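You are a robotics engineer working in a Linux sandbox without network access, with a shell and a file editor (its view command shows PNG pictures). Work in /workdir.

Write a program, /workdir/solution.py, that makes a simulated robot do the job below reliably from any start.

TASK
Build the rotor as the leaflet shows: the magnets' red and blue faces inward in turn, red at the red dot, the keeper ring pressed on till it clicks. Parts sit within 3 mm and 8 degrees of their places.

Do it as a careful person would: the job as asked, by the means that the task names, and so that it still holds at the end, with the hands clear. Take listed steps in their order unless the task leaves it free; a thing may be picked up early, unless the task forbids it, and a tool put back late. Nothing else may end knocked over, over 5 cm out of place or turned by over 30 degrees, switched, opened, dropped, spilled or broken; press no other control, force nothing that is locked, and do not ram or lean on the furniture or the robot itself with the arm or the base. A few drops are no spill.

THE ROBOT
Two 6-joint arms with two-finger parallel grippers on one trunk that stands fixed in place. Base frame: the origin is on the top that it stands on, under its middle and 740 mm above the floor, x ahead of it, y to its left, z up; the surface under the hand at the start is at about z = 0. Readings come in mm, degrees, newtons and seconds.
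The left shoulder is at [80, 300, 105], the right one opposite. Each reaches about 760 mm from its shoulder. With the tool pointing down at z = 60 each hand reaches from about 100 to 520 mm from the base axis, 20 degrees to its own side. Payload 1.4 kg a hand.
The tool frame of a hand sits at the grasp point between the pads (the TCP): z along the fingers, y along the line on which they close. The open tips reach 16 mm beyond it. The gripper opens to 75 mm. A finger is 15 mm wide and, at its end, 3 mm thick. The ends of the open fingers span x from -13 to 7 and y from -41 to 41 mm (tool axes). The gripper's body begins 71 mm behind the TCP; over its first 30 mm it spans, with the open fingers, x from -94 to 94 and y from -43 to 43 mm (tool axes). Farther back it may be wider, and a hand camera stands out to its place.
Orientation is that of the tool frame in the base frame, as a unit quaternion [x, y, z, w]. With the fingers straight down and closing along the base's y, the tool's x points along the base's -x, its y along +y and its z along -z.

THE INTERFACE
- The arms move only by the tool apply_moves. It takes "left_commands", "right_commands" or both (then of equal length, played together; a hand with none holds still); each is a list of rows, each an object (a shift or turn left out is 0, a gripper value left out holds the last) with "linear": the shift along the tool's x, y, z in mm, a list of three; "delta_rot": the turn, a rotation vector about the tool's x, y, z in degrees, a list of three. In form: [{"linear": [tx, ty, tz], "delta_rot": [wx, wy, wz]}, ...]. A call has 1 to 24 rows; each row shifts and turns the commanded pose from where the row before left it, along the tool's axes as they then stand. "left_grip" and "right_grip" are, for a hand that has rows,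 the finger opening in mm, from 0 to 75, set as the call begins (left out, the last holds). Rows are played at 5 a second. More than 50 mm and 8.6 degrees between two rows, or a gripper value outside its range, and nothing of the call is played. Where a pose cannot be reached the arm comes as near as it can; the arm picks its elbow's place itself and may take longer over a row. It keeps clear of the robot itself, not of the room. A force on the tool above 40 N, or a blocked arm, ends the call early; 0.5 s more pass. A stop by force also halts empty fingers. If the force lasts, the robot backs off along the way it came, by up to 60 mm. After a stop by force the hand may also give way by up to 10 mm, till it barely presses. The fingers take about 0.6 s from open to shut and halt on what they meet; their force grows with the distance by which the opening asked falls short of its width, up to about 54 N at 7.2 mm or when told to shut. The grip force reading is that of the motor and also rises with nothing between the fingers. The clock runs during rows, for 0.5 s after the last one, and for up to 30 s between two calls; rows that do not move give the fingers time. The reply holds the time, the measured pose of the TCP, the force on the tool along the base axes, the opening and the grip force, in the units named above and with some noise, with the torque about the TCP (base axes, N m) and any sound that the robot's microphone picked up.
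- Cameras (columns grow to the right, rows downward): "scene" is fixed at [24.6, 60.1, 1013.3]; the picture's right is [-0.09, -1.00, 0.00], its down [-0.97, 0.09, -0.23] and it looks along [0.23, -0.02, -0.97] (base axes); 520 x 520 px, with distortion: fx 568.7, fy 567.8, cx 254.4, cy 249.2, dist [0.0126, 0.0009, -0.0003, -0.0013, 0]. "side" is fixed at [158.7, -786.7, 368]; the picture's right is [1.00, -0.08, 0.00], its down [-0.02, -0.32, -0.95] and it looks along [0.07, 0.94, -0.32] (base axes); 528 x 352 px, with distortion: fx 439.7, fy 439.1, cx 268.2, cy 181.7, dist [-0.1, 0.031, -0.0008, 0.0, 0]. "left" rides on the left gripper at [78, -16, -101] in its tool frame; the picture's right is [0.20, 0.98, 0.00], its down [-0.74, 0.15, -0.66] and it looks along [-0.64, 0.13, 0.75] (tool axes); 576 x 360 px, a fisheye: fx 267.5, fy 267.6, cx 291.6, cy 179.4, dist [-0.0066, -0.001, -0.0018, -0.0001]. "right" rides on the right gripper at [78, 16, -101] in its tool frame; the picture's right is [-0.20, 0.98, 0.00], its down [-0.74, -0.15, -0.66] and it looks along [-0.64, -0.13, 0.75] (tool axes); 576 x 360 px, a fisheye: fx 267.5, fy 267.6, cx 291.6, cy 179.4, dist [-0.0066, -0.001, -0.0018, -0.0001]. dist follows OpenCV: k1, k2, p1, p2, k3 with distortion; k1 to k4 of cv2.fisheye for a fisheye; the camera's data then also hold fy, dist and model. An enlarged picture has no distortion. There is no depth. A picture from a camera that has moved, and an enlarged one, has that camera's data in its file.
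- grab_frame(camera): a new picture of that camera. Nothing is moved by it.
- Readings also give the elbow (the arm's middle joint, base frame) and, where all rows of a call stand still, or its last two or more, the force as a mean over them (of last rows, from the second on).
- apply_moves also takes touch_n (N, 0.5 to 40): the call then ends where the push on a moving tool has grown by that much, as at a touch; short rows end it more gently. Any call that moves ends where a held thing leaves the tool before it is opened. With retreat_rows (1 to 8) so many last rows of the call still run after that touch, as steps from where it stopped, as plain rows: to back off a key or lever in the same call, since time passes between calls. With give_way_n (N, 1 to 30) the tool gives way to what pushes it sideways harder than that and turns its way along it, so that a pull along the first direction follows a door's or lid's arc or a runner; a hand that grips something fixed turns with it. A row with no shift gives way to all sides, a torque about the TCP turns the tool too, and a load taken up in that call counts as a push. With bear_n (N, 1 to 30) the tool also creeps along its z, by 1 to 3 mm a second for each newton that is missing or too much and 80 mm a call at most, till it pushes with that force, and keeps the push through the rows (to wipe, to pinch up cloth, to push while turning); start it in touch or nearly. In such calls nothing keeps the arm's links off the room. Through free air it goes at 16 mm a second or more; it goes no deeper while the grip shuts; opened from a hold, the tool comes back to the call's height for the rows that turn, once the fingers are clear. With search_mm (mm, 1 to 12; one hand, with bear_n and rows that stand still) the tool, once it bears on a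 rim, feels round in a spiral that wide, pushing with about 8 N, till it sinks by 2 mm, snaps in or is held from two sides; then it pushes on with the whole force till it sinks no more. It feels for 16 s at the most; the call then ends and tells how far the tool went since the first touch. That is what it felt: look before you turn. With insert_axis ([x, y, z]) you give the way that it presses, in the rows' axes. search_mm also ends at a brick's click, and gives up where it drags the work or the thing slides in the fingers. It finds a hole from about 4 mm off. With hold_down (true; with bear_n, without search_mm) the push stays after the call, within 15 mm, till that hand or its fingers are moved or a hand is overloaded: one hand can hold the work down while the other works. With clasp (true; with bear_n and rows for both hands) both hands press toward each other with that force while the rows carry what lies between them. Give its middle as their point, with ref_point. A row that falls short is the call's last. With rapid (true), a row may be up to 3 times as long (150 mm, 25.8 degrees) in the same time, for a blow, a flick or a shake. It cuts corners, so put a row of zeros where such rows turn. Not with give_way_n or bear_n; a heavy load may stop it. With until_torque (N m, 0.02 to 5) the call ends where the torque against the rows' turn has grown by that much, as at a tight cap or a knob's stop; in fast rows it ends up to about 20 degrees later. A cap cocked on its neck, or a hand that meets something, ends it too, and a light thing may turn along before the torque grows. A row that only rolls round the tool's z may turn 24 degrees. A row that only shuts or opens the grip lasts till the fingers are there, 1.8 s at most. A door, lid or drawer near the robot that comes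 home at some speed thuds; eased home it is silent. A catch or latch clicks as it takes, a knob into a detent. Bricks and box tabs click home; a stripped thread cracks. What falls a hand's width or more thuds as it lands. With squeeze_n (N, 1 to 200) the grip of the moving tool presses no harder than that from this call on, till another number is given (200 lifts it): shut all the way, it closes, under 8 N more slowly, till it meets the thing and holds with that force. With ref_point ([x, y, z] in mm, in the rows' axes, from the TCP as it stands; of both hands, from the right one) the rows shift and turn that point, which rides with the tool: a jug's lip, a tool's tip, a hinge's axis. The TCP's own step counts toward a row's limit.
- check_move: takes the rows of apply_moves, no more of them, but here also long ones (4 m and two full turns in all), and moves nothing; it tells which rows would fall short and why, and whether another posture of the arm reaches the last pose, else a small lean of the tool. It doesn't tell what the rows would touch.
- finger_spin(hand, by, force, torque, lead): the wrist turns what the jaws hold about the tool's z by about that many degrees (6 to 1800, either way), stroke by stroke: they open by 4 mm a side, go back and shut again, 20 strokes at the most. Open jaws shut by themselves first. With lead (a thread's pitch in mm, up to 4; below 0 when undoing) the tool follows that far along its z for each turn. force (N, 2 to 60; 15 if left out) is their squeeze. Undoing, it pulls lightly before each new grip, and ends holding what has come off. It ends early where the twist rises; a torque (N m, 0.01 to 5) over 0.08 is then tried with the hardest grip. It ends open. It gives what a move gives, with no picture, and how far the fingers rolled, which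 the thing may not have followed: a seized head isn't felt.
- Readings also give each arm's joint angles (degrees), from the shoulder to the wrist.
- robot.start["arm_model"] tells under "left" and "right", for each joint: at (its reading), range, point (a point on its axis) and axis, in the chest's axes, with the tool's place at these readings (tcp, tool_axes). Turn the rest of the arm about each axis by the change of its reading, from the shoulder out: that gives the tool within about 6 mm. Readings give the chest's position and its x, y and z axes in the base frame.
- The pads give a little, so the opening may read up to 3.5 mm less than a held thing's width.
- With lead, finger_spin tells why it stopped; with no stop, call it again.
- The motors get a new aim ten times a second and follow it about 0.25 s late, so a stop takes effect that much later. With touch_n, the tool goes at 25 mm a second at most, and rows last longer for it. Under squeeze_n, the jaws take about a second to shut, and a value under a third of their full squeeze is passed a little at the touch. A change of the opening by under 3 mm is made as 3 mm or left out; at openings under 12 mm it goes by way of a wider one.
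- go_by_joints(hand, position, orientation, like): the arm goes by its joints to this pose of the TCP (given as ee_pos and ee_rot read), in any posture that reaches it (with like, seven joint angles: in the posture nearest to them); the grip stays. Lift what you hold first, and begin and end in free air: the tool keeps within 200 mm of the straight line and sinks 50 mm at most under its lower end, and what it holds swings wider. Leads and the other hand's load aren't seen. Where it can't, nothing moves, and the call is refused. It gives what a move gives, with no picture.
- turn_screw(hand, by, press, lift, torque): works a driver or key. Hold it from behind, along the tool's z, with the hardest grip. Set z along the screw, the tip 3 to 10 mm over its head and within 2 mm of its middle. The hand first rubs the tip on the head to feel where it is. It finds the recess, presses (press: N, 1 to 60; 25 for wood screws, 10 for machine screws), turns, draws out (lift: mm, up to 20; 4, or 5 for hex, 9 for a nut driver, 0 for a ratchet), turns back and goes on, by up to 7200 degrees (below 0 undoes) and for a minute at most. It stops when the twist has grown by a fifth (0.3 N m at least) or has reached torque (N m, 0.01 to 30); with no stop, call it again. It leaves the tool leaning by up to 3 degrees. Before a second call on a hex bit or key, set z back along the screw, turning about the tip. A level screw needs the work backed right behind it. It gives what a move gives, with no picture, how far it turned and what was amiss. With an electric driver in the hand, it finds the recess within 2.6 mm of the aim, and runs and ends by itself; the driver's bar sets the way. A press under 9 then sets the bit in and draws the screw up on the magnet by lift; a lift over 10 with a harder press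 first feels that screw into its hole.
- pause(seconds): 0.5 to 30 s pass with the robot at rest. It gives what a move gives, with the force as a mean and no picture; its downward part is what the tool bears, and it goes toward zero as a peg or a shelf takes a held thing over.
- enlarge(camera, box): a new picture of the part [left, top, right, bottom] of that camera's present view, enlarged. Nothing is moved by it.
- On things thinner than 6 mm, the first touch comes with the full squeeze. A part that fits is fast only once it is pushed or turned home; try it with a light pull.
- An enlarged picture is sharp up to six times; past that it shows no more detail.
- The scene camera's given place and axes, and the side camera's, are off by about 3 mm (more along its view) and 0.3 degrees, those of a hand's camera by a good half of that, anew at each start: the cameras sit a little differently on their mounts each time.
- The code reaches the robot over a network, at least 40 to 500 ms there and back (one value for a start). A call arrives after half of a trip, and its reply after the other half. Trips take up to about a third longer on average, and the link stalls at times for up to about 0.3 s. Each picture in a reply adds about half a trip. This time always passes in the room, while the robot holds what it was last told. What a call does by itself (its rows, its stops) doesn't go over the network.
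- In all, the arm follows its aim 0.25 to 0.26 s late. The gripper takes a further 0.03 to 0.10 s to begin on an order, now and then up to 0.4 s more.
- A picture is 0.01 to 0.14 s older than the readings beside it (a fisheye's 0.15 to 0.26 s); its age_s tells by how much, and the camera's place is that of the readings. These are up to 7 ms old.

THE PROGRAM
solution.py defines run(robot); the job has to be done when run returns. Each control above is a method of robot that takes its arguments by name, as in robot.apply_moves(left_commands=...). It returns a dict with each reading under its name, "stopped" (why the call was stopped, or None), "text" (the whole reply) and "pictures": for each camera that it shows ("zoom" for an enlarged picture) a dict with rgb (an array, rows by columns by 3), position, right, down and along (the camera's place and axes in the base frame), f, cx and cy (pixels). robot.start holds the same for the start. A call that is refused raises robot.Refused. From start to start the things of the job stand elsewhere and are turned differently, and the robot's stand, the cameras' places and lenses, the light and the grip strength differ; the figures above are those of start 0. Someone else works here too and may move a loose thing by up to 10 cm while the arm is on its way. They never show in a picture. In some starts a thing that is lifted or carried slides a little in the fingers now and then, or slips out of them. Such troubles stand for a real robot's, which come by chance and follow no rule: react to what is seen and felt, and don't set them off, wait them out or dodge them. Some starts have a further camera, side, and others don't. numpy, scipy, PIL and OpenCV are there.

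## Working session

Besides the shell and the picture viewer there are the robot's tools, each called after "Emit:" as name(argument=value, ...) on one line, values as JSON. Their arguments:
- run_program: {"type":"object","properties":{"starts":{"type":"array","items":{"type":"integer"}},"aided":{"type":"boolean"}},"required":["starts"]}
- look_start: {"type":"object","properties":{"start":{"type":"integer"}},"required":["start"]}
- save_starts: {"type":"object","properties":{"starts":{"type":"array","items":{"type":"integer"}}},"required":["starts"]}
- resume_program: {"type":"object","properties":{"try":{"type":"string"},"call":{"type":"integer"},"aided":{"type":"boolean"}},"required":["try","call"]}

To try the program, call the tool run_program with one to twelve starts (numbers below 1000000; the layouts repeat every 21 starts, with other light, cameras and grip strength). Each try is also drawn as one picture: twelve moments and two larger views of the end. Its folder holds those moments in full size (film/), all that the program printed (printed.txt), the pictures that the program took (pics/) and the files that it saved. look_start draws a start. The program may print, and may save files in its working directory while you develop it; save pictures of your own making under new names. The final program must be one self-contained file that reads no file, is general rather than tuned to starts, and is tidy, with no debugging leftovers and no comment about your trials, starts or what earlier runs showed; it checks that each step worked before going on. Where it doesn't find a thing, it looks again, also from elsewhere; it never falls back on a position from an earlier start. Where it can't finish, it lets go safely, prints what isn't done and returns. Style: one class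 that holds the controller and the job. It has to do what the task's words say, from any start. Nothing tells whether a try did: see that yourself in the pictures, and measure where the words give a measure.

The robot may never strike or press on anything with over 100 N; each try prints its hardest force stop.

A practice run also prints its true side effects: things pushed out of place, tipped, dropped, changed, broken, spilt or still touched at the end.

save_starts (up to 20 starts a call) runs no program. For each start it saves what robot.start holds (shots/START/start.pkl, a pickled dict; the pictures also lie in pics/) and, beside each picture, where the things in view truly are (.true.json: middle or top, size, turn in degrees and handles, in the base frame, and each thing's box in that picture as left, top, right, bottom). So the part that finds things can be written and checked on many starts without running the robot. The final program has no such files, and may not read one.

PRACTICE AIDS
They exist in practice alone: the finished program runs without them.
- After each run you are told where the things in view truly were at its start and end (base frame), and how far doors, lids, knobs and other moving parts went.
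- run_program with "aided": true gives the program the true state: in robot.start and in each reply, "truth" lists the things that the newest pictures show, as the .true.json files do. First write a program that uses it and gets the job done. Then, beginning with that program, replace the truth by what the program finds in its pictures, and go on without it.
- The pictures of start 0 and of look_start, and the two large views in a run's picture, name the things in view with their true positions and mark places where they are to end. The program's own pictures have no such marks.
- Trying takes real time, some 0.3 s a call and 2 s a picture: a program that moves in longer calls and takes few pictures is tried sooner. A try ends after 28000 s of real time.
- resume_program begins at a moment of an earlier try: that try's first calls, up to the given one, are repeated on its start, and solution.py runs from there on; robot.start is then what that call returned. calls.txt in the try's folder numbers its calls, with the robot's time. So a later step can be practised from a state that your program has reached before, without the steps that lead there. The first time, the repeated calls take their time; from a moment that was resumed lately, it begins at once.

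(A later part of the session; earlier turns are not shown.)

```bash
cd /workdir && sed -n 270,455p dev/p4_job.py
```

```text
        above = shifted(grip, UP * (part.grip + 11))
        self.settle(arm, place @ above, 2)
        place = self.see_round(arm, part, place)
        self.settle(arm, place @ above, 1.5)
        held = self.take(arm, part.name, place, grip, part.wall + 0.5)
        self.settle(arm, at_height(level(place) @ inv(held), CLEAR), 4)
        self.dbg_drop(arm, part, goal @ inv(held))  #DBG
        self.lower_round(arm, part, held, goal)
        self.dbg_truth('free', self.jig[:3, 3], 20)  #DBG
        view = self.look(arm)
        self.see_jig(arm, view)
        seen, quality = self.fit(view, lambda eye: self.round_edges(part, eye), goal, [3, 3, 4, 4, 4, 0.01], 5)
        if not (self.seated(part, seen) and quality > 0.5):
            raise Missed(f'the {part.name} is not seated')

    def lower_round(self, arm, part, held, goal):
        """Carries the held ring or keeper to goal on the jig and lets go of it there."""
        def see(held):
            view = self.look(arm)
            held = self.see_held(arm, view, lambda eye, _: self.round_edges(part, eye), held,
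                                 [2, 2, 2, 3, 3, 0.01], 0.62 if part is RING else 0.75)
            self.cover_round(view, part, self.pose(arm) @ held)
            return held, self.see_jig(arm, view)

        self.travel(arm, at_height(goal @ inv(held), CLEAR), 'jig')
        for _ in range(4):
            held = self.line_up(arm, held, shifted(goal, UP * part.hover), see)
            self.move(arm, shifted(goal, UP * -3) @ inv(held), 3)
            self.log(part.name, 'at', (inv(goal) @ self.pose(arm) @ held)[:3, 3])  #DBG
            if (self.pose(arm) @ held)[2, 3] - part.seat < 0.33 * part.hover:
                self.ring_on = True
                return self.release(arm, part.wall + 8)
            self.rise(arm, CLEAR - 10, 5)
        raise Missed(f'the {part.name} does not go down on the jig')

    def plan_press(self):
        """Tool frames that put the shut fingers on opposite sides of the keeper, leaning away from each other."""
        options = []
        for bearing in range(50, 131, 10):
            cost, poses = abs(bearing - 90) / 5, {}
            for hand, arm in self.arms.items():
                out, ways = turn(bearing)[:, 0] * arm.side, []
                for yaw, lean in product((bearing - 90, bearing + 90), (12, 17, 22, 27)):
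                    R = rot(np.cross(UP, out) * lean) @ down(yaw)
                    pose = frame(self.jig[:3, 3] + out * PRESS_R + UP * (KEEPER.seat + KEEPER.height) - R @ TIP, R)
                    ways.append((self.strain(arm, pose, 7) + lean, pose))
                extra, poses[hand] = min(ways, key=first)
                cost += extra
            options.append((cost, poses))
        return min(options, key=first)[1]

    def press_keeper(self):
        """Presses the keeper down evenly with both hands, ever harder, till it clicks."""
        poses = self.plan_press()
        for arm in sorted(self.arms.values(), key=lambda arm: arm.parked):
            pose = poses[arm.name]
            self.travel(arm, at_height(pose, CLEAR), 'jig', 0, alone=False)
            self.line_up(arm, inv(pose) @ self.jig, shifted(self.jig, UP * 7), lambda held: (held, self.see_jig(arm)))
        self.play({hand: self.route(arm, poses[hand], 4)[-2:] for hand, arm in self.arms.items()})
        for force in (5, 8, 11, 14, 17):
            pressed = self.play({hand: [arm.aim] * 15 for hand, arm in self.arms.items()}, bear_n=force)
            lowest = min(tip_height(self.pose(arm)) for arm in self.arms.values())
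            if self.clicked or not pressed or lowest < KEEPER.seat + 5:
                break
        for _ in range(5):
            if min(tip_height(self.pose(arm)) for arm in self.arms.values()) < 56:
                self.play({hand: [shifted(arm.aim, arm.aim[:3, 2] * -5 * k) for k in (1, 2, 3)]
                           for hand, arm in self.arms.items()})
        for arm in self.arms.values():
            self.rise(arm, CLEAR)
        self.dbg_truth('pressed', self.jig[:3, 3], 20)  #DBG

    def fit_keeper(self):
        self.clicked = False
        self.mount(KEEPER)
        if not self.clicked:
            self.press_keeper()
        if not self.clicked:
            raise Missed('the keeper has not clicked')

    # ------------------------------------------------------------------ the magnets

    def pocket_frame(self, pocket, outward=0.0, aside=0.0):
        """Where the magnet of that pocket belongs: red face inward at the dot and at every second one."""
        return self.jig @ frame(turn(36 * pocket) @ [POCKET_R + outward, aside, PLATE_TOP + MAGNET_HALF[2]],
                                turn(36 * pocket + (0 if pocket % 2 else 180)))

    def plan_magnets(self):
        """Gives each pocket a magnet, an arm and a grip with which both ends of the way are in reach."""
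        for rack in self.racks:
            if len(rack.magnets) < len(SLOTS):
                self.count_magnets(rack)
        sources = [(rack, slot, red) for rack in self.racks for slot, red in rack.magnets.items()]
        if len(sources) < POLES:
            raise Missed('a magnet is missing from the racks')
        grips = [(arm, lean, at_tip(UP * (MAGNET_HALF[2] - MAGNET_GRIP), yaw, lean))
                 for arm, yaw, lean in product(self.arms.values(), (90, -90), LEANS)]

        def strains(places):
            return np.array([[self.strain(arm, place @ grip) for arm, _, grip in grips] for place in places])

        cost = (strains(map(self.pocket_frame, ORDER))[:, None] + [lean ** 2 / 20 for _, lean, _ in grips]
                + strains(rack.place @ self.slot_frame(slot, red) for rack, slot, red in sources))
        for i, j in zip(*linear_sum_assignment(cost.min(2))):
            arm, _, grip = grips[cost[i, j].argmin()]
            self.plan[ORDER[i]] = (arm, grip, *sources[j])
        self.log('plan', *['%d:%s%d(%.0f)' % (ORDER[i], grips[cost[i, j].argmin()][0].name[0], grips[cost[i, j].argmin()][1], cost[i, j].min()) for i, j in zip(*linear_sum_assignment(cost.min(2)))])  #DBG

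    def take_magnet(self, arm, grip, rack, slot):
        place = rack.place @ self.slot_frame(slot, rack.magnets[slot])
        self.travel(arm, at_height(place @ grip, CLEAR), rack.name, 24)
        self.see_rack(arm, rack)
        self.settle(arm, at_height(place @ grip, 45), 2)
        if not self.see_rack(arm, rack):
            raise Missed('the rack is not seen from the hand')
        self.settle(arm, at_height(place @ grip, 42), 1.0)
        del rack.magnets[slot]
        return self.take(arm, rack.name, place, grip, 2 * MAGNET_HALF[0])

    @staticmethod
    def between_pads(held):
        """The held magnet's frame once the pads have centred and squared it."""
        swing = np.cross(held[:3, 0], [0, np.sign(held[1, 0]), 0])
        return frame(held[:3, 3] * [1, 0, 1], rot(np.degrees(swing)) @ held[:3, :3])

    def held_magnet_edges(self, eye, held):
        """The edges of a held magnet that the fingers leave in sight."""
        edges = self.magnet_edges(eye, creases=True)
        points, camera = carry(held, edges[:, :3]), carry(held, eye)
        at_fingers = points + (camera - points) * (7 - points[:, :1]) / (camera[0] - points[:, :1])
        return edges[(points[:, 0] > 7) | (at_fingers[:, 2] > TIP[2] + 1)]

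    def see_magnet(self, arm, place):
        """Whether the top of a magnet is seen that stands at place, that way round."""
        def top_edges(eye):
            edges = self.magnet_edges(eye)
            return edges[edges[:, 2] > MAGNET_HALF[2] - 5]

        view = self.look(arm, carry(place, self.circle(32, 20, 6)))
        edges = top_edges(carry(inv(place), view.pose[:3, 3]))
        _, start = self.search(view, edges, place, grid(place, [2.4, 1.5, 0], 0.3))
        _, quality = self.fit(view, top_edges, start, [0.5, 0.5, 1, 1, 1, 1.5], 1.5)
        self.log('pocket', 0, 0.0, quality, (inv(place) @ _)[:3, 3])  #DBG
        return quality > 0.7

    def insert_magnet(self, arm, held, pocket):
        """Lowers the held magnet a little inside the ring's rim, then outward into the pocket, and lets go."""
        def see(held):
            outline = np.vstack([self.circle(20, z, 6) for z in (-18, 18)])
            close = self.look(arm, carry(self.pose(arm) @ held, outline), masked=False)
            held = self.see_held(arm, close, self.held_magnet_edges, held, [0.5, 1, 2, 4, 1, 1], 0.8, 5)
            return held, see_jig(held)

        def see_jig(held):
            view = self.look(arm)
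            self.cover(view, carry(self.pose(arm) @ held, CORNERS * (MAGNET_HALF + 1)))
            return self.see_jig(arm, view)

        def proud():
            return (self.pose(arm) @ held)[2, 3] - goal[2, 3]

        goal = self.pocket_frame(pocket)
        self.dbg_drop(arm, 'magnet', goal @ inv(held))  #DBG
        self.travel(arm, at_height(goal @ inv(held), CLEAR), 'jig')
        for aside in (0, 0, 2, -2, 0, 3, -3):
            entry, goal = self.pocket_frame(pocket, -1.8, aside), self.pocket_frame(pocket, 0, aside)
            held = self.line_up(arm, held, shifted(entry, UP * 35), see)
            self.move(arm, shifted(entry, UP * 25) @ inv(held), 4)
            self.log('mid', (inv(goal) @ self.pose(arm) @ held)[:3, 3])  #DBG
            if proud() < 28.5:
                self.move(arm, shifted(goal, UP * 19) @ inv(held), 4)
            for push, most in ((0, 23), (3, 15)):
                if proud() > most:
                    break
                self.move(arm, at_height(goal @ inv(held), RING_TOP - push), 3)
                see_jig(held)
                self.log('low', (inv(goal) @ self.pose(arm) @ held)[:3, 3], tip_height(self.pose(arm)))  #DBG
                if proud() < 9.5 or tip_height(self.pose(arm)) < RING_TOP + 2.4 + 0.2 * push:
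                    return self.release(arm, 14)
            self.log('BLOCKED')  #DBG
            self.move(arm, shifted(self.pose(arm), UP * (37 - proud())), 5)
        raise Missed('a magnet does not go into its pocket')

    def check_pocket(self, arm, pocket):
        """Looks at the pocket from two heights, and notes it as filled if its magnet is seen at its seat."""
        self.filled.add(pocket)
```

```bash
cd /workdir && cat dev/p1_head.py && cat dev/p3_motion.py
```

```text
"""Builds the ten-pole rotor: steel ring on the jig, ten magnets in turn, keeper pressed on.

The arms' readings are off by millimetres and degrees, so every grasp and every
insertion is steered by the hand's camera: the edges of the known parts are fitted
in its picture, which gives the hand's true pose beside them.
Lengths are in mm and angles in degrees.
"""
from itertools import product
from operator import itemgetter
from types import SimpleNamespace

import cv2
import numpy as np
from scipy.ndimage import gaussian_filter1d
from scipy.optimize import linear_sum_assignment
from scipy.spatial.transform import Rotation
import pickle, time  #DBG

HANDS = ('left', 'right')
SIDE = {'left': 1, 'right': -1}
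JOINTS = [0, 1, 3, 4, 5, 6]
FRICTION = np.array([0.3, 0.9, 0.45, 0.55, 0.55, 0.45])  # how far each joint trails its aim, at first guess
UP = np.array([0.0, 0.0, 1.0])
TIP = np.array([0.0, 0.0, 16.0])  # middle of the fingertips in the tool frame

# The parts. Radii of the ten-sided hub are measured to its flats.
PLATE_HALF, PLATE_TOP = 80.0, 10.0
HUB_TOP, HUB_TOP_R, HUB_SHOULDER, HUB_R = 26.0, 41.0, 22.5, 44.2
DOT_AT, DOT_R = 31.3, 6.5
RING_IN, RING_OUT, RING_FLANGE, RING_HEIGHT, FLANGE_HEIGHT = 51.5, 56.5, 63.0, 30.0, 3.0
RING_TOP = PLATE_TOP + RING_HEIGHT
KEEPER_IN, KEEPER_OUT, KEEPER_HEIGHT = 45.0, 61.0, 12.0
RACK_HALF, RACK_THICK, SLOTS, SLOT_Z = (20.0, 112.0), 3.5, (-80, -40, 0, 40, 80), 20.0
MAGNET_HALF = np.array([2.5, 12.0, 15.0])  # its x points out of the red face
CORNERS = np.array(list(product((-1, 1), repeat=3)))
POCKET_R, POLES = 47.4, 10
ORDER = (0, 2, 4, 6, 8, 1, 3, 5, 7, 9)  # the pockets as the leaflet fills them; 0 is at the red dot

CLEAR = 72.0  # fingertip height at which a held part passes over everything
MAGNET_GRIP = 6.5  # how far the fingertips reach down on it
RING = SimpleNamespace(name='ring', radius=54.0, height=RING_HEIGHT, wall=5.0, grip=16.0, seat=PLATE_TOP, hover=22.0)
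KEEPER = SimpleNamespace(name='keeper', radius=53.0, height=KEEPER_HEIGHT, wall=16.0, grip=9.0, seat=35.0, hover=10.0)
PRESS_R = 48.5  # where the fingertips press on the keeper
LEANS = (0, 7, -7, 14, -14, 21, -21)
PLAY = 15.0  # how much wider than a fallen magnet the fingers open
SLANT = 38.0  # the lean at which a flat magnet is taken; a quarter turn from there stands it up

# Colour changes met on crossing an edge outward, and the colour classes of pixels.
TO_DARK = np.full(3, -1 / 3)
TO_GREEN = np.array([-1.0, 1.0, 0.0])
OFF_BLUE = np.array([0.0, 1.0, -1.0])
OFF_YELLOW = np.array([-0.6, 0.0, 0.6])
OFF_STEEL = np.array([-0.5, 0.0, -0.5])
BLUE_TO_RED = np.array([0.7, 0.0, -0.7])
GREEN, WHITE, RED, BLUE, WOOD, YELLOW, GROUND = np.eye(7)  # GROUND: whatever cannot be the steel ring


class Missed(Exception):
    """A step failed and may be tried again."""


def rot(vector):
    return cv2.Rodrigues(np.radians(np.asarray(vector, float)))[0]


def rotvec(matrix):
    return Rotation.from_matrix(matrix).as_rotvec(degrees=True)


def turn(yaw):
    return rot(UP * yaw)


def down(yaw):
    """Tool axes with the fingers down, closing along the heading yaw + 90."""
    return turn(yaw) @ np.diag([-1.0, 1.0, -1.0])


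def heading(vector):
    return np.degrees(np.arctan2(vector[1], vector[0]))


def wrap(angle):
    return (angle + 180) % 360 - 180


def frame(p, R):
    T = np.eye(4)
    T[:3, :3], T[:3, 3] = R, p
    return T


def level(T, z=None):
    """The frame T with its z upright; at that height if one is given."""
    return frame(T[:3, 3] if z is None else [*T[:2, 3], z], turn(heading(T[:, 0])))


def tilt(T):
    return np.degrees(np.arccos(min(1, abs(T[2, 2]))))


def at_tip(p, yaw, lean=0.0):
    """The tool with its fingertips at p, leaning about the line on which they close."""
    R = down(yaw) @ rot([0, lean, 0])
    return frame(np.asarray(p) - R @ TIP, R)


def shifted(T, shift):
    return frame(T[:3, 3] + shift, T[:3, :3])


def tip_height(T):
    """How high the lowest corner of the fingertips is with the tool at T."""
    return carry(T, TIP)[2] - 5.5 * abs(T[2, 0])


def at_height(T, z):
    """The tool frame T moved up or down till its fingertips are at z."""
    return shifted(T, UP * (z - tip_height(T)))


def grid(T, reach, step):
    """Shifts along the axes of the frame T, up to reach each way."""
    axes = [np.linspace(-r, r, 2 * round(r / step) + 1) for r in reach]
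    return np.array(list(product(*axes))) @ T[:3, :3].T


def carry(T, points):
    return np.asarray(points) @ T[:3, :3].T + T[:3, 3]


inv, norm, first = np.linalg.inv, np.linalg.norm, itemgetter(0)


class RotorBuilder:
    """The controller of both arms and the job."""

    def __init__(self, robot):
        self.robot = robot
        self.robot = Counted(robot)  #DBG
        if RESUME: return self.dbg_load()  #DBG
        self.lenses = robot.start['pictures']
        self.clicked = False
        self.plan = {}
        self.arms = {hand: self.make_arm(hand, robot.start) for hand in HANDS}
        self.note(robot.start)
        for arm in self.arms.values():
            arm.aim = arm.read
        self.jig = self.keeper = None
        self.overview = None  # the first view from above with the hands out of the way
        self.racks = []
        self.ring_on = False
        self.filled = set()
        self.fumbles = []  # grips that have not got hold of a fallen magnet

    # ------------------------------------------------------------------ arms

    def make_arm(self, hand, start):
        model, chest = start['arm_model'][hand], np.array(start['chest position'])
        axes = np.array(model['axis'])[JOINTS]
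        tool = frame(model['tcp'] + chest, Rotation.from_matrix(np.array(model['tool_axes']).T).as_matrix())
        read = frame(start[hand + '_ee_pos'], tool[:3, :3])
        return SimpleNamespace(
            name=hand, side=SIDE[hand], tool=tool, at=np.array(model['at'])[JOINTS],
            limits=np.array(model['range'])[JOINTS], points=np.array(model['point'])[JOINTS] + chest,
            axes=axes / norm(axes, axis=1, keepdims=True),
            mount=inv(read) @ self.camera_frame(start['pictures'][hand]),
            mount_fix=np.eye(4),  # how the camera truly sits, as told by the fingers in its picture
            offset=np.zeros(6),  # true joint angles less the read ones
            offsets={},  # the same as last measured at each fixed part
            friction=FRICTION.copy(), lead=np.zeros(6),  # how far each joint trails, and which way it last went
            bias=np.zeros(6),  # what the aim needs beyond friction, as for a load
            load=None,  # where the held part was taken, and the tool's frame there
            parked=False, adrift=False)  # whether a stop has left the aim uncertain

    @staticmethod
    def forward(arm, q):
        """The tool's frame and the Jacobian at these joint angles."""
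        T, axes, points = np.eye(4), [], []
        for axis, point, angle in zip(arm.axes, arm.points, q - arm.at):
            axes.append(T[:3, :3] @ axis)
            points.append(carry(T, point))
            R = rot(axis * angle)
            T = T @ frame(point - R @ point, R)
        T = T @ arm.tool
        return T, np.c_[np.radians(np.cross(axes, T[:3, 3] - points)), axes].T

    def inverse(self, arm, target, q):
        q = np.array(q, float)
        for _ in range(40):
            T, J = self.forward(arm, q)
            error = np.r_[target[:3, 3] - T[:3, 3], rotvec(target[:3, :3] @ T[:3, :3].T)]
            if abs(error).max() < 1e-3:
                break
            step = np.linalg.lstsq(J, error, rcond=None)[0]
            q[:5] += step[:5] * min(1, 15 / (abs(step[:5]).max() + 1e-9))
            q[5] += step[5]
        q[5] = wrap(q[5])
        return q

    def margin(self, arm, target):
        """How far the joints stay from their ends with the tool at target."""
        q = self.inverse(arm, target, arm.at)
        if norm(self.forward(arm, q)[0][:3, 3] - target[:3, 3]) > 1:
            return -180.0
        q = q - arm.offset
        return min((q - arm.limits[:, 0]).min(), (arm.limits[:, 1] - q).min())

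    def note(self, reply):
        self.reply = reply
        self.clicked |= any(sound in str(reply.get('heard')) for sound in ('snap', 'click'))
        for hand, arm in self.arms.items():
            arm.read = frame(reply[hand + '_ee_pos'], Rotation.from_quat(reply[hand + '_ee_rot']).as_matrix())
            arm.q = self.inverse(arm, arm.read, np.array(reply[hand + '_joint angles'])[JOINTS])
            arm.width = reply[hand + '_gripper_width']

    def pose(self, arm):
        """Where the tool truly is, as far as known."""
        return self.forward(arm, arm.q + arm.offset)[0]

    def play(self, aims, grip=None, **options):
        """Sends the hands named in aims through those frames. False if the robot stopped them."""
        while aims:
            aims = {hand: self.shorten(self.arms[hand].aim, frames) for hand, frames in aims.items()}
            count, call, ends = min(24, max(map(len, aims.values()))), dict(options), {}
            for hand, frames in aims.items():
                way = [self.arms[hand].aim] + (frames + frames[-1:] * count)[:count]
                steps, ends[hand] = [inv(a) @ b for a, b in zip(way, way[1:])], way[-1]
                call[hand + '_commands'] = [
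                    {'linear': step[:3, 3].tolist(), 'delta_rot': rotvec(step[:3, :3]).tolist()} for step in steps]
                if grip is not None:
                    call[hand + '_grip'] = float(grip)
            self.note(self.robot.apply_moves(**call))
            self.dbg_call(aims, grip)  #DBG
            astray = self.reply['stopped'] or 'bear_n' in options or 'out of reach' in self.reply['text']
            for hand, end in ends.items():
                arm = self.arms[hand]
                arm.aim, arm.adrift = (arm.read, True) if astray else (end, arm.adrift)
            for arm in self.arms.values():
                if arm.load and arm.width < 1.5:
                    arm.load = None
                    raise Missed('a part slipped out of the fingers')
            if self.reply['stopped']:
                return False
            aims = {hand: frames[count:] for hand, frames in aims.items() if frames[count:]}
        return True

    def route(self, arm, target, step):
        """Aims that lead the tool straight to target, each ahead by the friction of the joints that move."""
        q0 = arm.q + arm.offset
        q1 = self.inverse(arm, target, q0)
        p0, p1 = self.pose(arm)[:3, 3], target[:3, 3]
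        swing = abs(q1[5] - q0[5]) + abs(q1[0] - q0[0]) + norm(q1[1:4].sum() - q0[1:4].sum()) + abs(q1[4] - q0[4])
        count = int(np.ceil(max(norm(p1 - p0) / step, swing / 6.5, 1)))
        aims, q, arm.lead = [], q0, np.zeros(6)
        for share in np.arange(1, count + 1) / count:
            R = self.forward(arm, q0 + (q1 - q0) * share)[0][:3, :3]
            ahead = self.inverse(arm, frame(p0 + (p1 - p0) * share, R), q)
            arm.lead = np.clip(arm.lead + (ahead - q) / 0.15, -1, 1)
            q = ahead
            aims.append(self.forward(arm, q - arm.offset + arm.bias + arm.lead * arm.friction)[0])
        return aims + aims[-1:]

    @staticmethod
    def shorten(before, aims):
        """Splits steps that are too long for one row."""
        result = []
        for T in aims:
            step = inv(before) @ T
            shift, swing = step[:3, 3], rotvec(step[:3, :3])
            count = int(max(norm(shift) / 48, norm(swing) / 8.3)) + 1
            result += [before @ frame(shift * k / count, rot(swing * k / count)) for k in range(1, count + 1)]
            before = T
        return result

    def move(self, arm, target, step=35.0, grip=None):
        return self.play({arm.name: self.route(arm, target, step)}, grip)

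    def settle(self, arm, target, within=0.8, tries=5, step=10.0):
        """Moves in free air till the tool is that near target, learning how the joints trail."""
        for count in range(tries):
            pose = self.pose(arm)
            shift, swing = (pose - target)[:3, 3], rotvec((inv(pose) @ target)[:3, :3])
            if norm(shift * [1, 1, 0.5]) < within and norm(swing) < 2:
                break
            if count and shift[2] > 10:
                raise Missed('the hand meets something on its way down')
            self.move(arm, target, step)
            short = np.clip(self.inverse(arm, target, arm.q) - arm.q - arm.offset, -1, 1)
            arm.bias = np.clip(arm.bias + 0.3 * short, -2.5, 2.5)
            arm.friction = np.clip(arm.friction + 0.2 * short * arm.lead, 0.4 * FRICTION, 1.8 * FRICTION)
            self.log('try', arm.name[0], count, (self.pose(arm) - target)[:3, 3], 'bias', arm.bias, 'fr', arm.friction * 10)  #DBG

    def set_grip(self, arm, width, rows=4, **options):
        self.play({arm.name: [arm.aim] * rows}, width, **options)
        return arm.width

    def rise(self, arm, height, step=10.0, grip=None):
        """Straight up till the fingertips are at that height."""
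        target = at_height(self.pose(arm), height)
        for _ in range(4):
            if tip_height(self.pose(arm)) > height - 4:
                break
            self.move(arm, target, step, grip)
            if not arm.adrift:
                break
            arm.aim = arm.read
        self.regain_aim(arm)

    def regain_aim(self, arm):
        """After a stop, in free air: gives the arm an aim that is known exactly."""
        if arm.adrift:
            aim = self.forward(arm, arm.q + arm.bias)[0]
            try:
                self.note(self.robot.go_by_joints(
                    hand=arm.name, position=aim[:3, 3].tolist(), like=self.reply[arm.name + '_joint angles'],
                    orientation=Rotation.from_matrix(aim[:3, :3]).as_quat().tolist()))
            except self.robot.Refused:
                return
            arm.aim, arm.adrift = aim, False

    def travel(self, arm, target, where=None, grip=None, alone=True):
        """Over the work to target; alone, the other arm makes way. where names the part it goes to."""
        if alone:
            self.park(self.arms[HANDS[arm.side > 0]])
        self.rise(arm, CLEAR)
        arm.offset, arm.parked = arm.offsets.get(where, arm.offset), False
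        self.move(arm, target, 35.0, grip)
        self.regain_aim(arm)

    def park(self, *arms):
        """Takes the hands out to the sides, clear of the work and of the overhead view."""
        routes = {}
        for arm in (arm for arm in arms if not arm.parked):
            self.rise(arm, CLEAR)
            spot, arm.parked = np.array([250.0, arm.side * 520.0, 150.0]), True
            routes[arm.name] = self.route(arm, frame(spot, down(arm.side * 45)), 42.0)
        self.play(routes)

    def look(self, arm, points=None, masked=True):
        """The hand camera's view with the gripper masked out; enlarged round the points if given."""
        to_true = self.pose(arm) @ arm.mount_fix @ inv(arm.read)
        if points is None:
            picture = self.robot.grab_frame(camera=arm.name)['pictures'][arm.name]
        else:
            lens = self.lenses[arm.name]
            box = self.box_round(lens, to_true @ arm.read @ arm.mount, points)
            picture = self.robot.enlarge(camera=arm.name, box=box)['pictures']['zoom']
        view = self.make_view(picture, to_true @ self.camera_frame(picture))
        for body in self.gripper_bodies(arm.width) if masked else ():
            self.cover(view, carry(self.pose(arm), body))
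        self.dbg_look(arm, view)  #DBG
        return view

    def box_round(self, lens, pose, points):
        uv = self.project(lens, carry(inv(pose), points))
        height, width = lens['rgb'].shape[:2]
        middle, half = (uv.min(0) + uv.max(0)) / 2, max(np.ptp(uv, axis=0).max() / 2 + 8, 45)
        low = np.clip(middle - half, 0, [width - 40, height - 40])
        high = np.clip(middle + half, low + 40, [width, height])
        return [int(v) for v in (*low, *high)]

    def look_down(self, points=None):
        """The overhead camera's view; enlarged round the points if given."""
        if points is None:
            picture = self.robot.grab_frame(camera='scene')['pictures']['scene']
        else:
            lens = self.lenses['scene']
            box = self.box_round(lens, self.camera_frame(lens), points)
            picture = self.robot.enlarge(camera='scene', box=box)['pictures']['zoom']
        view = self.make_view(picture, self.camera_frame(picture))
        self.dbg_look(None, view)  #DBG
        return view

    @staticmethod
    def gripper_bodies(width):
        """Convex bodies in the tool frame that hold the fingers and the gripper's front."""
        sections = [(6.2, -6.2, 16.3, 3.3), (6.5, -24, -4, 6.8), (7, -45, -28, 15), (10, -70, -56, 36)]
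        bodies = [[(x, side * (width / 2 + y), z) for front, back, z, thick in pair
                   for x in (front, back) for y in (-0.4, thick)]
                  for side in (1, -1) for pair in zip(sections, sections[1:])]
        return bodies + [[(x, y + dy, z) for x in (-60, 14) for dy in (0, 22) for z in (-54, -90)]
                         for y in range(-66, 66, 22)]

    def calibrate_camera(self, arm):
        """Finds how the hand's camera sits from the edges of the open fingers."""
        view = self.make_view(self.lenses[arm.name], arm.mount)
        seen, quality = self.fit(view, lambda eye: self.finger_edges(arm.width), np.eye(4),
                                 [3, 3, 3, 0.2, 0.2, 0.2], 6)
        if quality > 0.5:
            arm.mount_fix = inv(seen)

    def register(self, arm, where, place, seen):
        """Corrects the arm's joint offsets, given that the part at place was seen at seen."""
        true = place @ inv(seen) @ self.pose(arm)
        self.log('register', true[:3, 3] - self.pose(arm)[:3, 3], rotvec(true[:3, :3] @ self.pose(arm)[:3, :3].T))  #DBG
        arm.offset = arm.offsets[where] = self.inverse(arm, true, arm.q) - arm.q
```

```bash
cd /workdir && cat dev/p2_vision.py
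```

```text
    # ------------------------------------------------------------------ pictures

    @staticmethod
    def camera_frame(picture):
        axes = np.array([picture['right'], picture['down'], picture['along']]).T
        return frame(picture['position'], Rotation.from_matrix(axes).as_matrix())

    @staticmethod
    def project(lens, points):
        """Pixels of points given in the camera's frame."""
        x, y, z = np.moveaxis(points, -1, 0)
        if lens.get('model') == 'fisheye':
            r = np.hypot(x, y) + 1e-9
            angle = np.arctan2(r, z)
            scale = angle * np.polyval([*lens['dist'][::-1], 1], angle ** 2) / r
            a, b = x * scale, y * scale
        else:
            a, b = np.clip([x, y] / np.maximum(z, 1e-3), -4, 4)
            if lens.get('dist') is not None:
                k1, k2, p1, p2, k3 = lens['dist']
                r2 = a * a + b * b
                scale = np.polyval([k3, k2, k1, 1], r2)
                a, b = (a * scale + 2 * p1 * a * b + p2 * (r2 + 2 * a * a),
                        b * scale + 2 * p2 * a * b + p1 * (r2 + 2 * b * b))
        return np.stack([lens['cx'] + lens['f'] * a, lens['cy'] + lens.get('fy', lens['f']) * b], -1)

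    @staticmethod
    def sample(image, pixels):
        """The image at the given pixels; zero outside it."""
        flat = pixels.reshape(-1, 2).astype(np.float32)
        padded = np.pad(flat, ((0, 1024 - len(flat) % 1024), (0, 0))).reshape(-1, 1024, 2)
        values = cv2.remap(image, padded, None, cv2.INTER_LINEAR).reshape((-1,) + image.shape[2:])
        return values[:len(flat)].reshape(pixels.shape[:-1] + image.shape[2:])

    @staticmethod
    def make_view(picture, pose):
        """A picture with its camera's pose, its colour classes (-1 to 1) and a mask of usable pixels."""
        rgb = np.asarray(picture['rgb'], np.float32)
        r, g, b = np.moveaxis(cv2.GaussianBlur(rgb, (0, 0), 0.7), -1, 0)
        light = (r + g + b) / 3 + 10
        low, high = np.minimum(np.minimum(r, g), b), np.maximum(np.maximum(r, g), b)
        rg, gb = (r - g) / light, (g - b) / light
        green, yellow = (-rg - 0.2) / 0.1, np.minimum((gb - 0.36) / 0.07, (rg + 0.12) / 0.08)
        classes = np.dstack([
            green,
            np.minimum((low - 110) / 30, (0.3 - (high - low) / light) / 0.1),
            (np.minimum(rg, rg + gb) - 0.45) / 0.15,
            (np.minimum(-gb, -rg - gb) - 0.3) / 0.12,
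            np.min([(rg - 0.02) / 0.05, (0.45 - rg) / 0.1, (gb - 0.08) / 0.06, (0.36 - gb) / 0.07], axis=0),
            yellow,
            np.maximum(green, yellow)])
        clear = np.zeros(rgb.shape[:2], np.float32)
        clear[4:-4, 4:-4] = 1
        return SimpleNamespace(lens=picture, rgb=rgb, classes=np.clip(classes, -1, 1), clear=clear, pose=pose)

    def pixels(self, view, points):
        return self.project(view.lens, carry(inv(view.pose), points))

    def cover(self, view, points):
        """Masks out the convex body with these corners."""
        outline = cv2.convexHull(np.round(self.pixels(view, points)).astype(np.int32))
        cv2.fillConvexPoly(view.clear, outline, 0)

    def match(self, view, template, around, reach, yaws=(0,), step=2.0):
        """Slides a colour template over the table. Gives the best score and that frame."""
        points, weights = template
        n = int(reach / step)
        pad = int(np.hypot(*points[:, :2].T).max() / step) + 2
        axis = np.arange(-n - pad, n + pad + 1) * step
        layers = {}
        for z in np.unique(points[:, 2]):
            plane = np.stack(np.meshgrid(around[0] + axis, around[1] + axis, [z], indexing='ij'), -1)[:, :, 0]
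            uv = self.pixels(view, plane)
            clear = self.sample(view.clear, uv)
            layers[z] = clear, [clear * self.sample(c.copy(), uv) for c in np.moveaxis(view.classes, -1, 0)]
        best = (-np.inf, None)
        for yaw in yaws:
            total, seen = np.zeros((2, 2 * n + 1, 2 * n + 1), np.float32)
            cells = np.round(points @ turn(yaw).T / step).astype(int) + pad
            for (i, j, _), z, weight in zip(cells, points[:, 2], weights):
                window = np.s_[i:i + 2 * n + 1, j:j + 2 * n + 1]
                for k in np.flatnonzero(weight):
                    total += np.float32(weight[k]) * layers[z][1][k][window]
                seen += np.float32(abs(weight).sum()) * layers[z][0][window]
            score = total / np.maximum(seen, 0.55 * abs(weights).sum())
            i, j = np.unravel_index(score.argmax(), score.shape)
            if score[i, j] > best[0]:
                best = (score[i, j], frame([around[0] + (i - n) * step, around[1] + (j - n) * step, 0], turn(yaw)))
        return best

    def search(self, view, edges, place, shifts, width=0.35):
        """Of place moved by each of the shifts, the frame at which the edges show most plainly, and a score up to 1."""
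        inside, outside = (self.pixels(view, carry(place, edges[:, :3] + side * edges[:, 6:9]) + shifts[:, None])
                           for side in (-width, width))
        change = np.sum((self.sample(view.rgb, outside) - self.sample(view.rgb, inside)) * edges[:, 9:], -1)
        clear = self.sample(view.clear, inside)
        score = (np.clip(change / 50, 0, 1) * clear).sum(1) / np.maximum(clear.sum(1), 0.5 * len(edges) + 0.01)
        return score.max(), shifted(place, shifts[score.argmax()])

    def find_edges(self, view, local, edges, reach):
        """Seeks each model edge across itself, within reach pixels. local: the model in the camera's frame."""
        uv, along, out = (self.project(view.lens, carry(local, edges[:, :3] + 0.3 * shift))
                          for shift in (0, edges[:, 3:6], edges[:, 6:9]))
        along = (along - uv) / (norm(along - uv, axis=1, keepdims=True) + 1e-9)
        across = along[:, ::-1] * [-1, 1]
        across *= np.where(np.sum(across * (out - uv), 1) < 0, -1, 1)[:, None]
        steps = np.arange(-reach - 2, reach + 2.1, 0.5)
        scan = uv[:, None] + across[:, None] * steps[:, None]
        profile = np.mean([self.sample(view.rgb, scan + k * along[:, None]) for k in (-1, 0, 1)], axis=0)
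        slope = 2 * gaussian_filter1d(np.einsum('nsc,nc->ns', profile, edges[:, 9:]), 1.6, order=1, mode='nearest')
        before, here, after, steps = slope[:, :-2], slope[:, 1:-1], slope[:, 2:], steps[1:-1]
        peak = (here >= before) & (here > after) & (here > 3) & (abs(steps) <= reach)
        peak &= self.sample(view.clear, scan[:, 1:-1]) > 0.5
        best = np.where(peak, here * np.exp(-(steps / reach) ** 2), 0).argmax(1)
        at = np.arange(len(uv)), best
        fine = 0.25 * (before[at] - after[at]) / np.minimum(before[at] - 2 * here[at] + after[at], -1e-6)
        seen = self.sample(view.clear, uv) > 0.5
        return uv + across * (steps[best] + fine)[:, None], across, seen, seen & peak[at]

    def fit(self, view, model, place, sigma, reach, start=None, pivot=None):
        """Fits a part's edges. place is its expected frame, sigma how far it may be from that along
        and about its own axes (turning about pivot), reach how far the search begins (mm).
        Gives its frame as the view sees it and the share of its visible edges that were found."""
        pivot = frame(np.zeros(3) if pivot is None else carry(inv(place), pivot), np.eye(3))
        base, back, sigma = inv(view.pose) @ place @ pivot, inv(pivot), np.asarray(sigma, float)

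        def local(x):
            return base @ frame(x[:3], rot(x[3:])) @ back

        def misses(x):
            return np.sum((self.project(view.lens, carry(local(x), points)) - found) * across, 1)

        begin = back @ inv(place) @ (place if start is None else start) @ pivot
        x = np.r_[begin[:3, 3], rotvec(begin[:3, :3])]
        widest = reach * view.lens['f'] / norm(local(x)[:3, 3])
        for scan in np.geomspace(max(widest, 3), 2, 7):
            edges = model(inv(local(x))[:3, 3])
            found, across, seen, hit = self.find_edges(view, local(x), edges, scan)
            points, found, across = edges[hit, :3], found[hit], across[hit]
            spread = max(0.6, scan / 3.5)
            for _ in range(3):
                miss = misses(x)
                J = np.array([misses(x + 1e-3 * d) - miss for d in np.eye(6)]).T * 1e3
                weight = 0.1 / (spread ** 2 + miss ** 2)
                x -= np.linalg.solve(J.T @ (J * weight[:, None]) + np.diag(sigma ** -2),
                                     J.T @ (weight * miss) + x / sigma ** 2)
        quality = np.sum(abs(misses(x)) < 1.2) / max(seen.sum(), 0.25 * len(edges), 1)
        self.dbg_fit(view, local(x), edges, seen, hit, misses(x), x, quality)  #DBG
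        return view.pose @ local(x), quality

    def seek(self, view, model, guesses, shifts, sigma, also=()):
        """Fits a part from the most promising of many guesses at its frame. Gives the best frame and its quality."""
        found = [(*self.search(view, model(carry(inv(guess), view.pose[:3, 3]), guess)[::3], guess, shifts, 2.2), guess)
                 for guess in guesses]
        starts = [(0, guess, guess) for guess in also] + sorted(found, key=first)[-6:]
        fits = [self.fit(view, lambda eye: model(eye, guess), start, sigma, 5) for _, start, guess in starts]
        self.log('seek', *[x for s, q in sorted(fits, key=itemgetter(1))[-2:] for x in (q, s[:3, 3], s[2, :3] * 100)])  #DBG
        return max(fits, key=itemgetter(1))

    # ------------------------------------------------------------------ models of the parts

    @staticmethod
    def circle(radius, z, count):
        angles = np.linspace(0, 2 * np.pi, count, endpoint=False)
        return np.c_[radius * np.cos(angles), radius * np.sin(angles), np.full(count, z)]

    @staticmethod
    def line_edge(middle, half, out, colour, step=2.0):
        """Edge rows (point, tangent, outward, colour change) from middle - half to middle + half."""
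        half = np.asarray(half, float)
        spots = np.linspace(-1, 1, max(2, int(2 * norm(half) / step) + 1))[:, None]
        return np.c_[middle + spots * half, np.tile(np.r_[half / norm(half), out, colour], (len(spots), 1))]

    def round_edge(self, radius, z, sense, colour, step=2.5):
        """Edge rows of a circle whose outward is away from its axis (sense 1) or toward it (-1)."""
        points = self.circle(radius, z, int(2 * np.pi * radius / step))
        radial = points * [1, 1, 0] / radius
        return np.c_[points, np.cross(UP, radial), sense * radial, np.tile(colour, (len(points), 1))]

    def slab_edges(self, half, foot, top, eye, colour):
        """The outline of a slab on the table."""
        edges = []
        for k in range(4):
            out, along = turn(90 * k).T[:2]
            middle = out * half[k % 2] + UP * (foot if eye @ out > half[k % 2] else top)
            edges.append(self.line_edge(middle, along * (half[1 - k % 2] - 3), out, colour, 3.0))
        return np.vstack(edges)

    @staticmethod
    def radius_at(points, eye, z):
        """How far from the axis the sight lines to these points pass the height z."""
        share = (z - points[:, 2]) / (eye[2] - points[:, 2])
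        return norm((points + (eye - points) * share[:, None])[:, :2], axis=1)

    def finger_edges(self, width):
        """The outline of the dark fingers in the tool frame."""
        lines = [((5.5, 0, 16), (-5.5, 0, 16), (0, -1, 1)),
                 ((-5.5, 0, 16), (-22.7, 0, -4), (0, -1, 0)),
                 ((5.8, 2.8, 15), (5.85, 7.4, -11.2), (0, 1, 0)),
                 ((5.85, 7.4, -11.2), (6.2, 14, -28), (0, 1, 0)),
                 ((5.5, 0.3, 16), (5.5, 2.2, 16), (1, 0, 1))]
        edges = []
        for side, line in product((1, -1), lines):
            start, end, out = np.add(line, [[0, width / 2, 0]] * 2 + [[0, 0, 0]]) * [1, side, 1]
            half = (end - start) * 0.38
            edges.append(self.line_edge((start + end) / 2, half, out, -TO_DARK, min(1.5, norm(half) / 2.1)))
        return np.vstack(edges)

    def jig_edges(self, eye):
        hub = [self.round_edge(DOT_R, HUB_TOP, 1, 0.7 * TO_GREEN, 1.2) + np.r_[DOT_AT, np.zeros(11)]]
        for k in range(POLES):
            out, along = turn(36 * k).T[:2]
            top, shoulder = out * HUB_TOP_R + UP * HUB_TOP, out * HUB_R + UP * HUB_SHOULDER
            chamfer = np.cross(shoulder - eye, top - eye) @ along / norm(top - eye)
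            if not 0 < chamfer < 1.8:
                hub.append(self.line_edge(top, along * 10, out, TO_DARK))
            if chamfer > 0 and eye @ out < HUB_R - 5 and k not in self.filled:
                hub.append(self.line_edge(shoulder, along * 9, out, TO_DARK))
        hub, plate = np.vstack(hub), self.slab_edges((PLATE_HALF, PLATE_HALF), 1.5, PLATE_TOP - 1, eye, TO_GREEN)
        if self.ring_on:
            hub = hub[self.radius_at(hub[:, :3], eye, RING_TOP + 3) < (43 if self.filled else 50)]
            plate = plate[self.radius_at(plate[:, :3], eye, RING_TOP + 3) > KEEPER_OUT + 1]
        return np.vstack([hub, plate])

    def magnet_edges(self, eye, creases=False):
        """The outline of a magnet and the line where its two colours meet."""
        edges = []
        for a in range(3):
            b, c = (a + 1) % 3, (a + 2) % 3
            for sb, sc in ((1, 1), (1, -1), (-1, 1), (-1, -1)):
                faces = [sb * np.eye(3)[b], sc * np.eye(3)[c]]
                corner = sum(faces) * MAGNET_HALF
                shown = [(eye - corner) @ face > 0 for face in faces]
                out = np.cross(np.eye(3)[a], corner - eye)
                if creases and a == 0 and all(shown):
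                    away = out * np.sign(out[2] * sc) / norm(out)
                    edges.append(self.line_edge(corner, [1.8, 0, 0], away, 2 * TO_DARK, 0.5))
                if shown[0] == shown[1]:
                    continue
                out *= np.sign(out @ corner) / norm(out)
                if a == 0:
                    edges += [self.line_edge(corner + [x, 0, 0], [0.6, 0, 0], out, colour, 0.4)
                              for x, colour in ((1.3, TO_GREEN), (-1.3, OFF_BLUE))]
                else:
                    edges.append(self.line_edge(corner, np.eye(3)[a] * (MAGNET_HALF[a] - 1.5), out,
                                                TO_GREEN if corner[0] > 0 else OFF_BLUE))
        for a, b in ((1, 2), (2, 1)):
            if abs(eye[a]) > MAGNET_HALF[a]:
                edges.append(self.line_edge(np.eye(3)[a] * np.sign(eye[a]) * MAGNET_HALF[a],
                                            np.eye(3)[b] * (MAGNET_HALF[b] - 1.5), [1, 0, 0], BLUE_TO_RED))
        return np.vstack(edges)

    @staticmethod
    def placed_edges(model, place, eye):
        """A model's edges when it stands at the frame place."""
        edges, R = model(carry(inv(place), eye)), place[:3, :3]
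        return np.c_[carry(place, edges[:, :3]), edges[:, 3:6] @ R.T, edges[:, 6:9] @ R.T, edges[:, 9:]]

    def rack_edges(self, rack, eye):
        edges = [self.slab_edges(RACK_HALF, 0, RACK_THICK, eye, TO_GREEN)]
        for slot, red in rack.magnets.items():
            magnet = self.placed_edges(self.magnet_edges, self.slot_frame(slot, red), eye)
            edges.append(magnet[magnet[:, 2] > SLOT_Z + 6])
        return np.vstack(edges)

    @staticmethod
    def slot_frame(slot, red):
        """A magnet's frame in its rack; red is the sign of the rack's x that its red face looks to."""
        return frame([0, slot, SLOT_Z], turn(0 if red > 0 else 180))

    def ring_edges(self, eye):
        """The steel ring: the edges where grey steel meets the table or its mirror image."""
        rim_in = self.round_edge(RING_IN + 0.4, RING_HEIGHT, -1, TO_GREEN)
        rim_out = self.round_edge(RING_OUT - 0.2, RING_HEIGHT, 1, TO_GREEN)
        flange = self.round_edge(RING_FLANGE, FLANGE_HEIGHT / 2, 1, TO_GREEN)
        rim_out = rim_out[self.radius_at(rim_out[:, :3], eye, FLANGE_HEIGHT) > RING_FLANGE + 1]
        flange = flange[self.radius_at(flange[:, :3], eye, RING_HEIGHT) > RING_OUT + 1.5]
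        return np.vstack([rim_in, rim_out, flange])

    def steel_edges(self, eye):
        """The steel ring before any ground: the edges of its light rim and flange."""
        flange = self.round_edge(RING_FLANGE, FLANGE_HEIGHT - 1, 1, OFF_STEEL)
        return np.vstack([self.round_edge(RING_IN + 0.4, RING_HEIGHT, -1, OFF_STEEL),
                          self.round_edge(RING_OUT - 0.2, RING_HEIGHT, 1, OFF_STEEL),
                          flange[self.radius_at(flange[:, :3], eye, RING_HEIGHT) > RING_OUT + 1.5]])

    def keeper_edges(self, eye):
        """The keeper's outline, outside and in."""
        edges = []
        for radius, sense, low in ((KEEPER_OUT, 1, 0.0), (KEEPER_IN, -1, KEEPER_HEIGHT - 4)):
            edge = self.round_edge(radius, KEEPER_HEIGHT, sense, OFF_YELLOW)
            edge[np.sum((eye - edge[:, :3]) * edge[:, 6:9], 1) > 0, 2] = low
            edges.append(edge)
        return np.vstack(edges)

    def template(self, name):
        """Points of a part and of its surround, each with the colour classes expected there."""
        ring = self.circle
        if name == 'jig':
            square = ring(1, 0, 40) / abs(ring(1, 0, 40)).max(1, keepdims=True)
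            parts = [(ring(28, HUB_TOP, 20), WHITE), (ring(37, HUB_TOP, 40), WHITE),
                     (ring(3.5, HUB_TOP, 16) + [DOT_AT, 0, 0], RED), (ring(66, PLATE_TOP, 40), -(GREEN + WHITE) / 2),
                     (square * 75 + UP * PLATE_TOP, -GREEN), (square * 86, GREEN)]
        elif name == 'rack':
            def row(x):
                return np.c_[np.full(28, x), np.linspace(-108, 108, 28), np.full(28, 2.0)]
            end = np.c_[np.linspace(-16, 16, 12), np.zeros(12), np.full(12, 2.0)]
            parts = [(row(x), WOOD - GREEN) for x in (-17, -13, 13, 17)] + [(row(x), GREEN) for x in (-24, 24)]
            parts += [(end + [0, y, 0], 2 * GREEN) for y in (-121, -116, 116, 121)]
            parts += [(end + [0, y, 0], WOOD - GREEN) for y in (-109, 109)]
        elif name == 'ring':
            parts = [(ring(54, RING_HEIGHT, 72), -1.5 * GROUND), (ring(60, FLANGE_HEIGHT, 48), -0.7 * GROUND),
                     (ring(22, 0, 24), GREEN), (ring(45, RING_HEIGHT, 48), GREEN), (ring(72, FLANGE_HEIGHT, 60), GREEN)]
        else:
            parts = [(ring(r, KEEPER_HEIGHT, 48), YELLOW) for r in (48, 53, 58)]
            parts += [(ring(r, KEEPER_HEIGHT / 2, 48), -YELLOW) for r in (38, 68)]
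        return (np.vstack([points for points, _ in parts]),
                np.vstack([np.tile(weight, (len(points), 1)) for points, weight in parts]))
```

```bash
cd /workdir && cat dev/x6.py dev/x8.py dev/x9.py dev/check.py dev/build.py; ls runs | tail -30
```

```text
    def run(self):
        import random
        random.seed(int(self.reply['left_ee_pos'][0] * 1000 + self.reply['right_ee_pos'][1] * 77))
        try:
            if not RESUME:
                for arm in self.arms.values():
                    self.calibrate_camera(arm)
                self.persist(self.find_jig)
                for side in (1, -1):
                    self.persist(self.find_rack, side)
                for hand in ('right', 'left'):
                    self.meet_jig(self.arms[hand])
                self.persist(self.mount, RING)
                self.ring_on = True
                self.persist(self.plan_magnets)
            for pocket in ORDER[:4]:
                if pocket in self.filled: continue
                arm, grip, rack, slot, _ = self.plan[pocket]
                self.drops = {'magnet': [random.uniform(0.6, 1.0)] if slot in rack.magnets else []}
                self.persist(self.fit_magnet, pocket)
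                self.log('DONE', pocket)
            print('Fitted.')
        except Missed as reason:
            print('Not done:', reason, self.filled)
        self.park(*self.arms.values())

    def release(self, arm, width):
        if arm.load and arm.load[0] == 'magnet' and self.ground(carry(self.pose(arm), TIP)[None])[0] == 0:
            spot = carry(self.pose(arm), TIP)
            self.log('RELEASE', spot, 'bias', arm.bias, 'tool z', self.pose(arm)[:3, 2] * 100)
            self.dbg_truth('before release', spot, 45)
            self.look(arm, spot + 25 * CORNERS)
            arm.load = None
            if abs(arm.bias).max() > 0.8:
                arm.bias[:] = 0
                self.move(arm, self.pose(arm))
                self.dbg_truth('unbiased', spot, 45)
            self.set_grip(arm, min(width, 75))
            self.dbg_truth('opened', spot, 45)
            self.look(arm, spot + 25 * CORNERS)
            self.rise(arm, CLEAR)
            self.dbg_truth('risen', spot, 45)
            return
        arm.load = None
        if abs(arm.bias).max() > 0.8:
            arm.bias[:] = 0
            self.move(arm, self.pose(arm))
        self.set_grip(arm, min(width, 75))
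        self.rise(arm, CLEAR)

    def run(self):
        self.note(self.robot.start)
        for arm in self.arms.values():
            arm.aim, arm.adrift, arm.parked, arm.load = arm.read, True, True, None
            self.regain_aim(arm)
        self.filled = set(ORDER[:5])
        for pocket in ORDER[:6]:
            _, _, rack, slot, _ = self.plan[pocket]
            del rack.magnets[slot]
        arm, grip = self.plan[ORDER[5]][:2]
        try:
            self.take_stray(arm, grip)
            print('Taken.')
        except Missed as reason:
            print('Not done:', reason)
import sys,glob,json,cv2,numpy as np,os
sys.path.insert(0,'dev')
from t_ring import *
from mont import mont
ims=[];lab=[]
for d in sorted(glob.glob('runs/%s_*'%sys.argv[1])):
    f=sorted(glob.glob(d+'/pics/*_scene.png')); v=view(f[1])
    J=B.match(v,B.template('jig'),(350,0),300,range(0,360,10),3.0)[1]
    u,w=B.pixels(v,J[None,:3,3]+[0,0,30])[0].astype(int)
    ims.append(cv2.imread(f[-1])[w-45:w+45,u-45:u+45]); lab.append(d.split('start')[1])
    print(lab[-1],'scene',len(f),'joints',open(d+'/calls.txt').read().count('go_by_joints'),end=' | ')
mont(ims,'dev/m.png',4,3.2,lab)
import sys,re
final='final' in sys.argv
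job=[a for a in sys.argv[1:] if a.endswith('.py')] or ['dev/p4_job.py']
if 'dev/p4_job.py' not in job and 'only' not in sys.argv: job=['dev/p4_job.py']+job
parts=['dev/p1_head.py','dev/p3_motion.py','dev/p2_vision.py']+job+([] if final else ['dev/p5_dbg.py'])
s=''.join(open(p).read() for p in parts)+'\n\ndef run(robot):\n    RotorBuilder(robot).run()\n'
for a in sys.argv[1:]:
    if a.endswith('.pkl'):
        import base64,zlib
        s=s.replace('RESUME = None','RESUME = %r'%base64.b64encode(zlib.compress(open(a,'rb').read())))
if final: s=''.join(l for l in s.splitlines(True) if '#DBG' not in l)
if final:
    s=s.replace('\n\n\n    # ---','\n\n    # ---')
    s=s.replace('        view = self.make_view(picture, self.camera_frame(picture))\n        return view\n','        return self.make_view(picture, self.camera_frame(picture))\n')
open('solution.py','w').write(s); compile(s,'solution.py','exec')
035_start76
035_start77
035_start78
035_start79
035_start80
035_start81
035_start96
039_start2
039_start37
039_start54
039_start96
040_start100
040_start117
040_start121
040_start138
040_start84
040_start85
040_start88
040_start89
040_start91
040_start93
040_start94
040_start95
041_start88
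042_start88
043_start88
044_start12
044_start16
044_start7
044_start88
```

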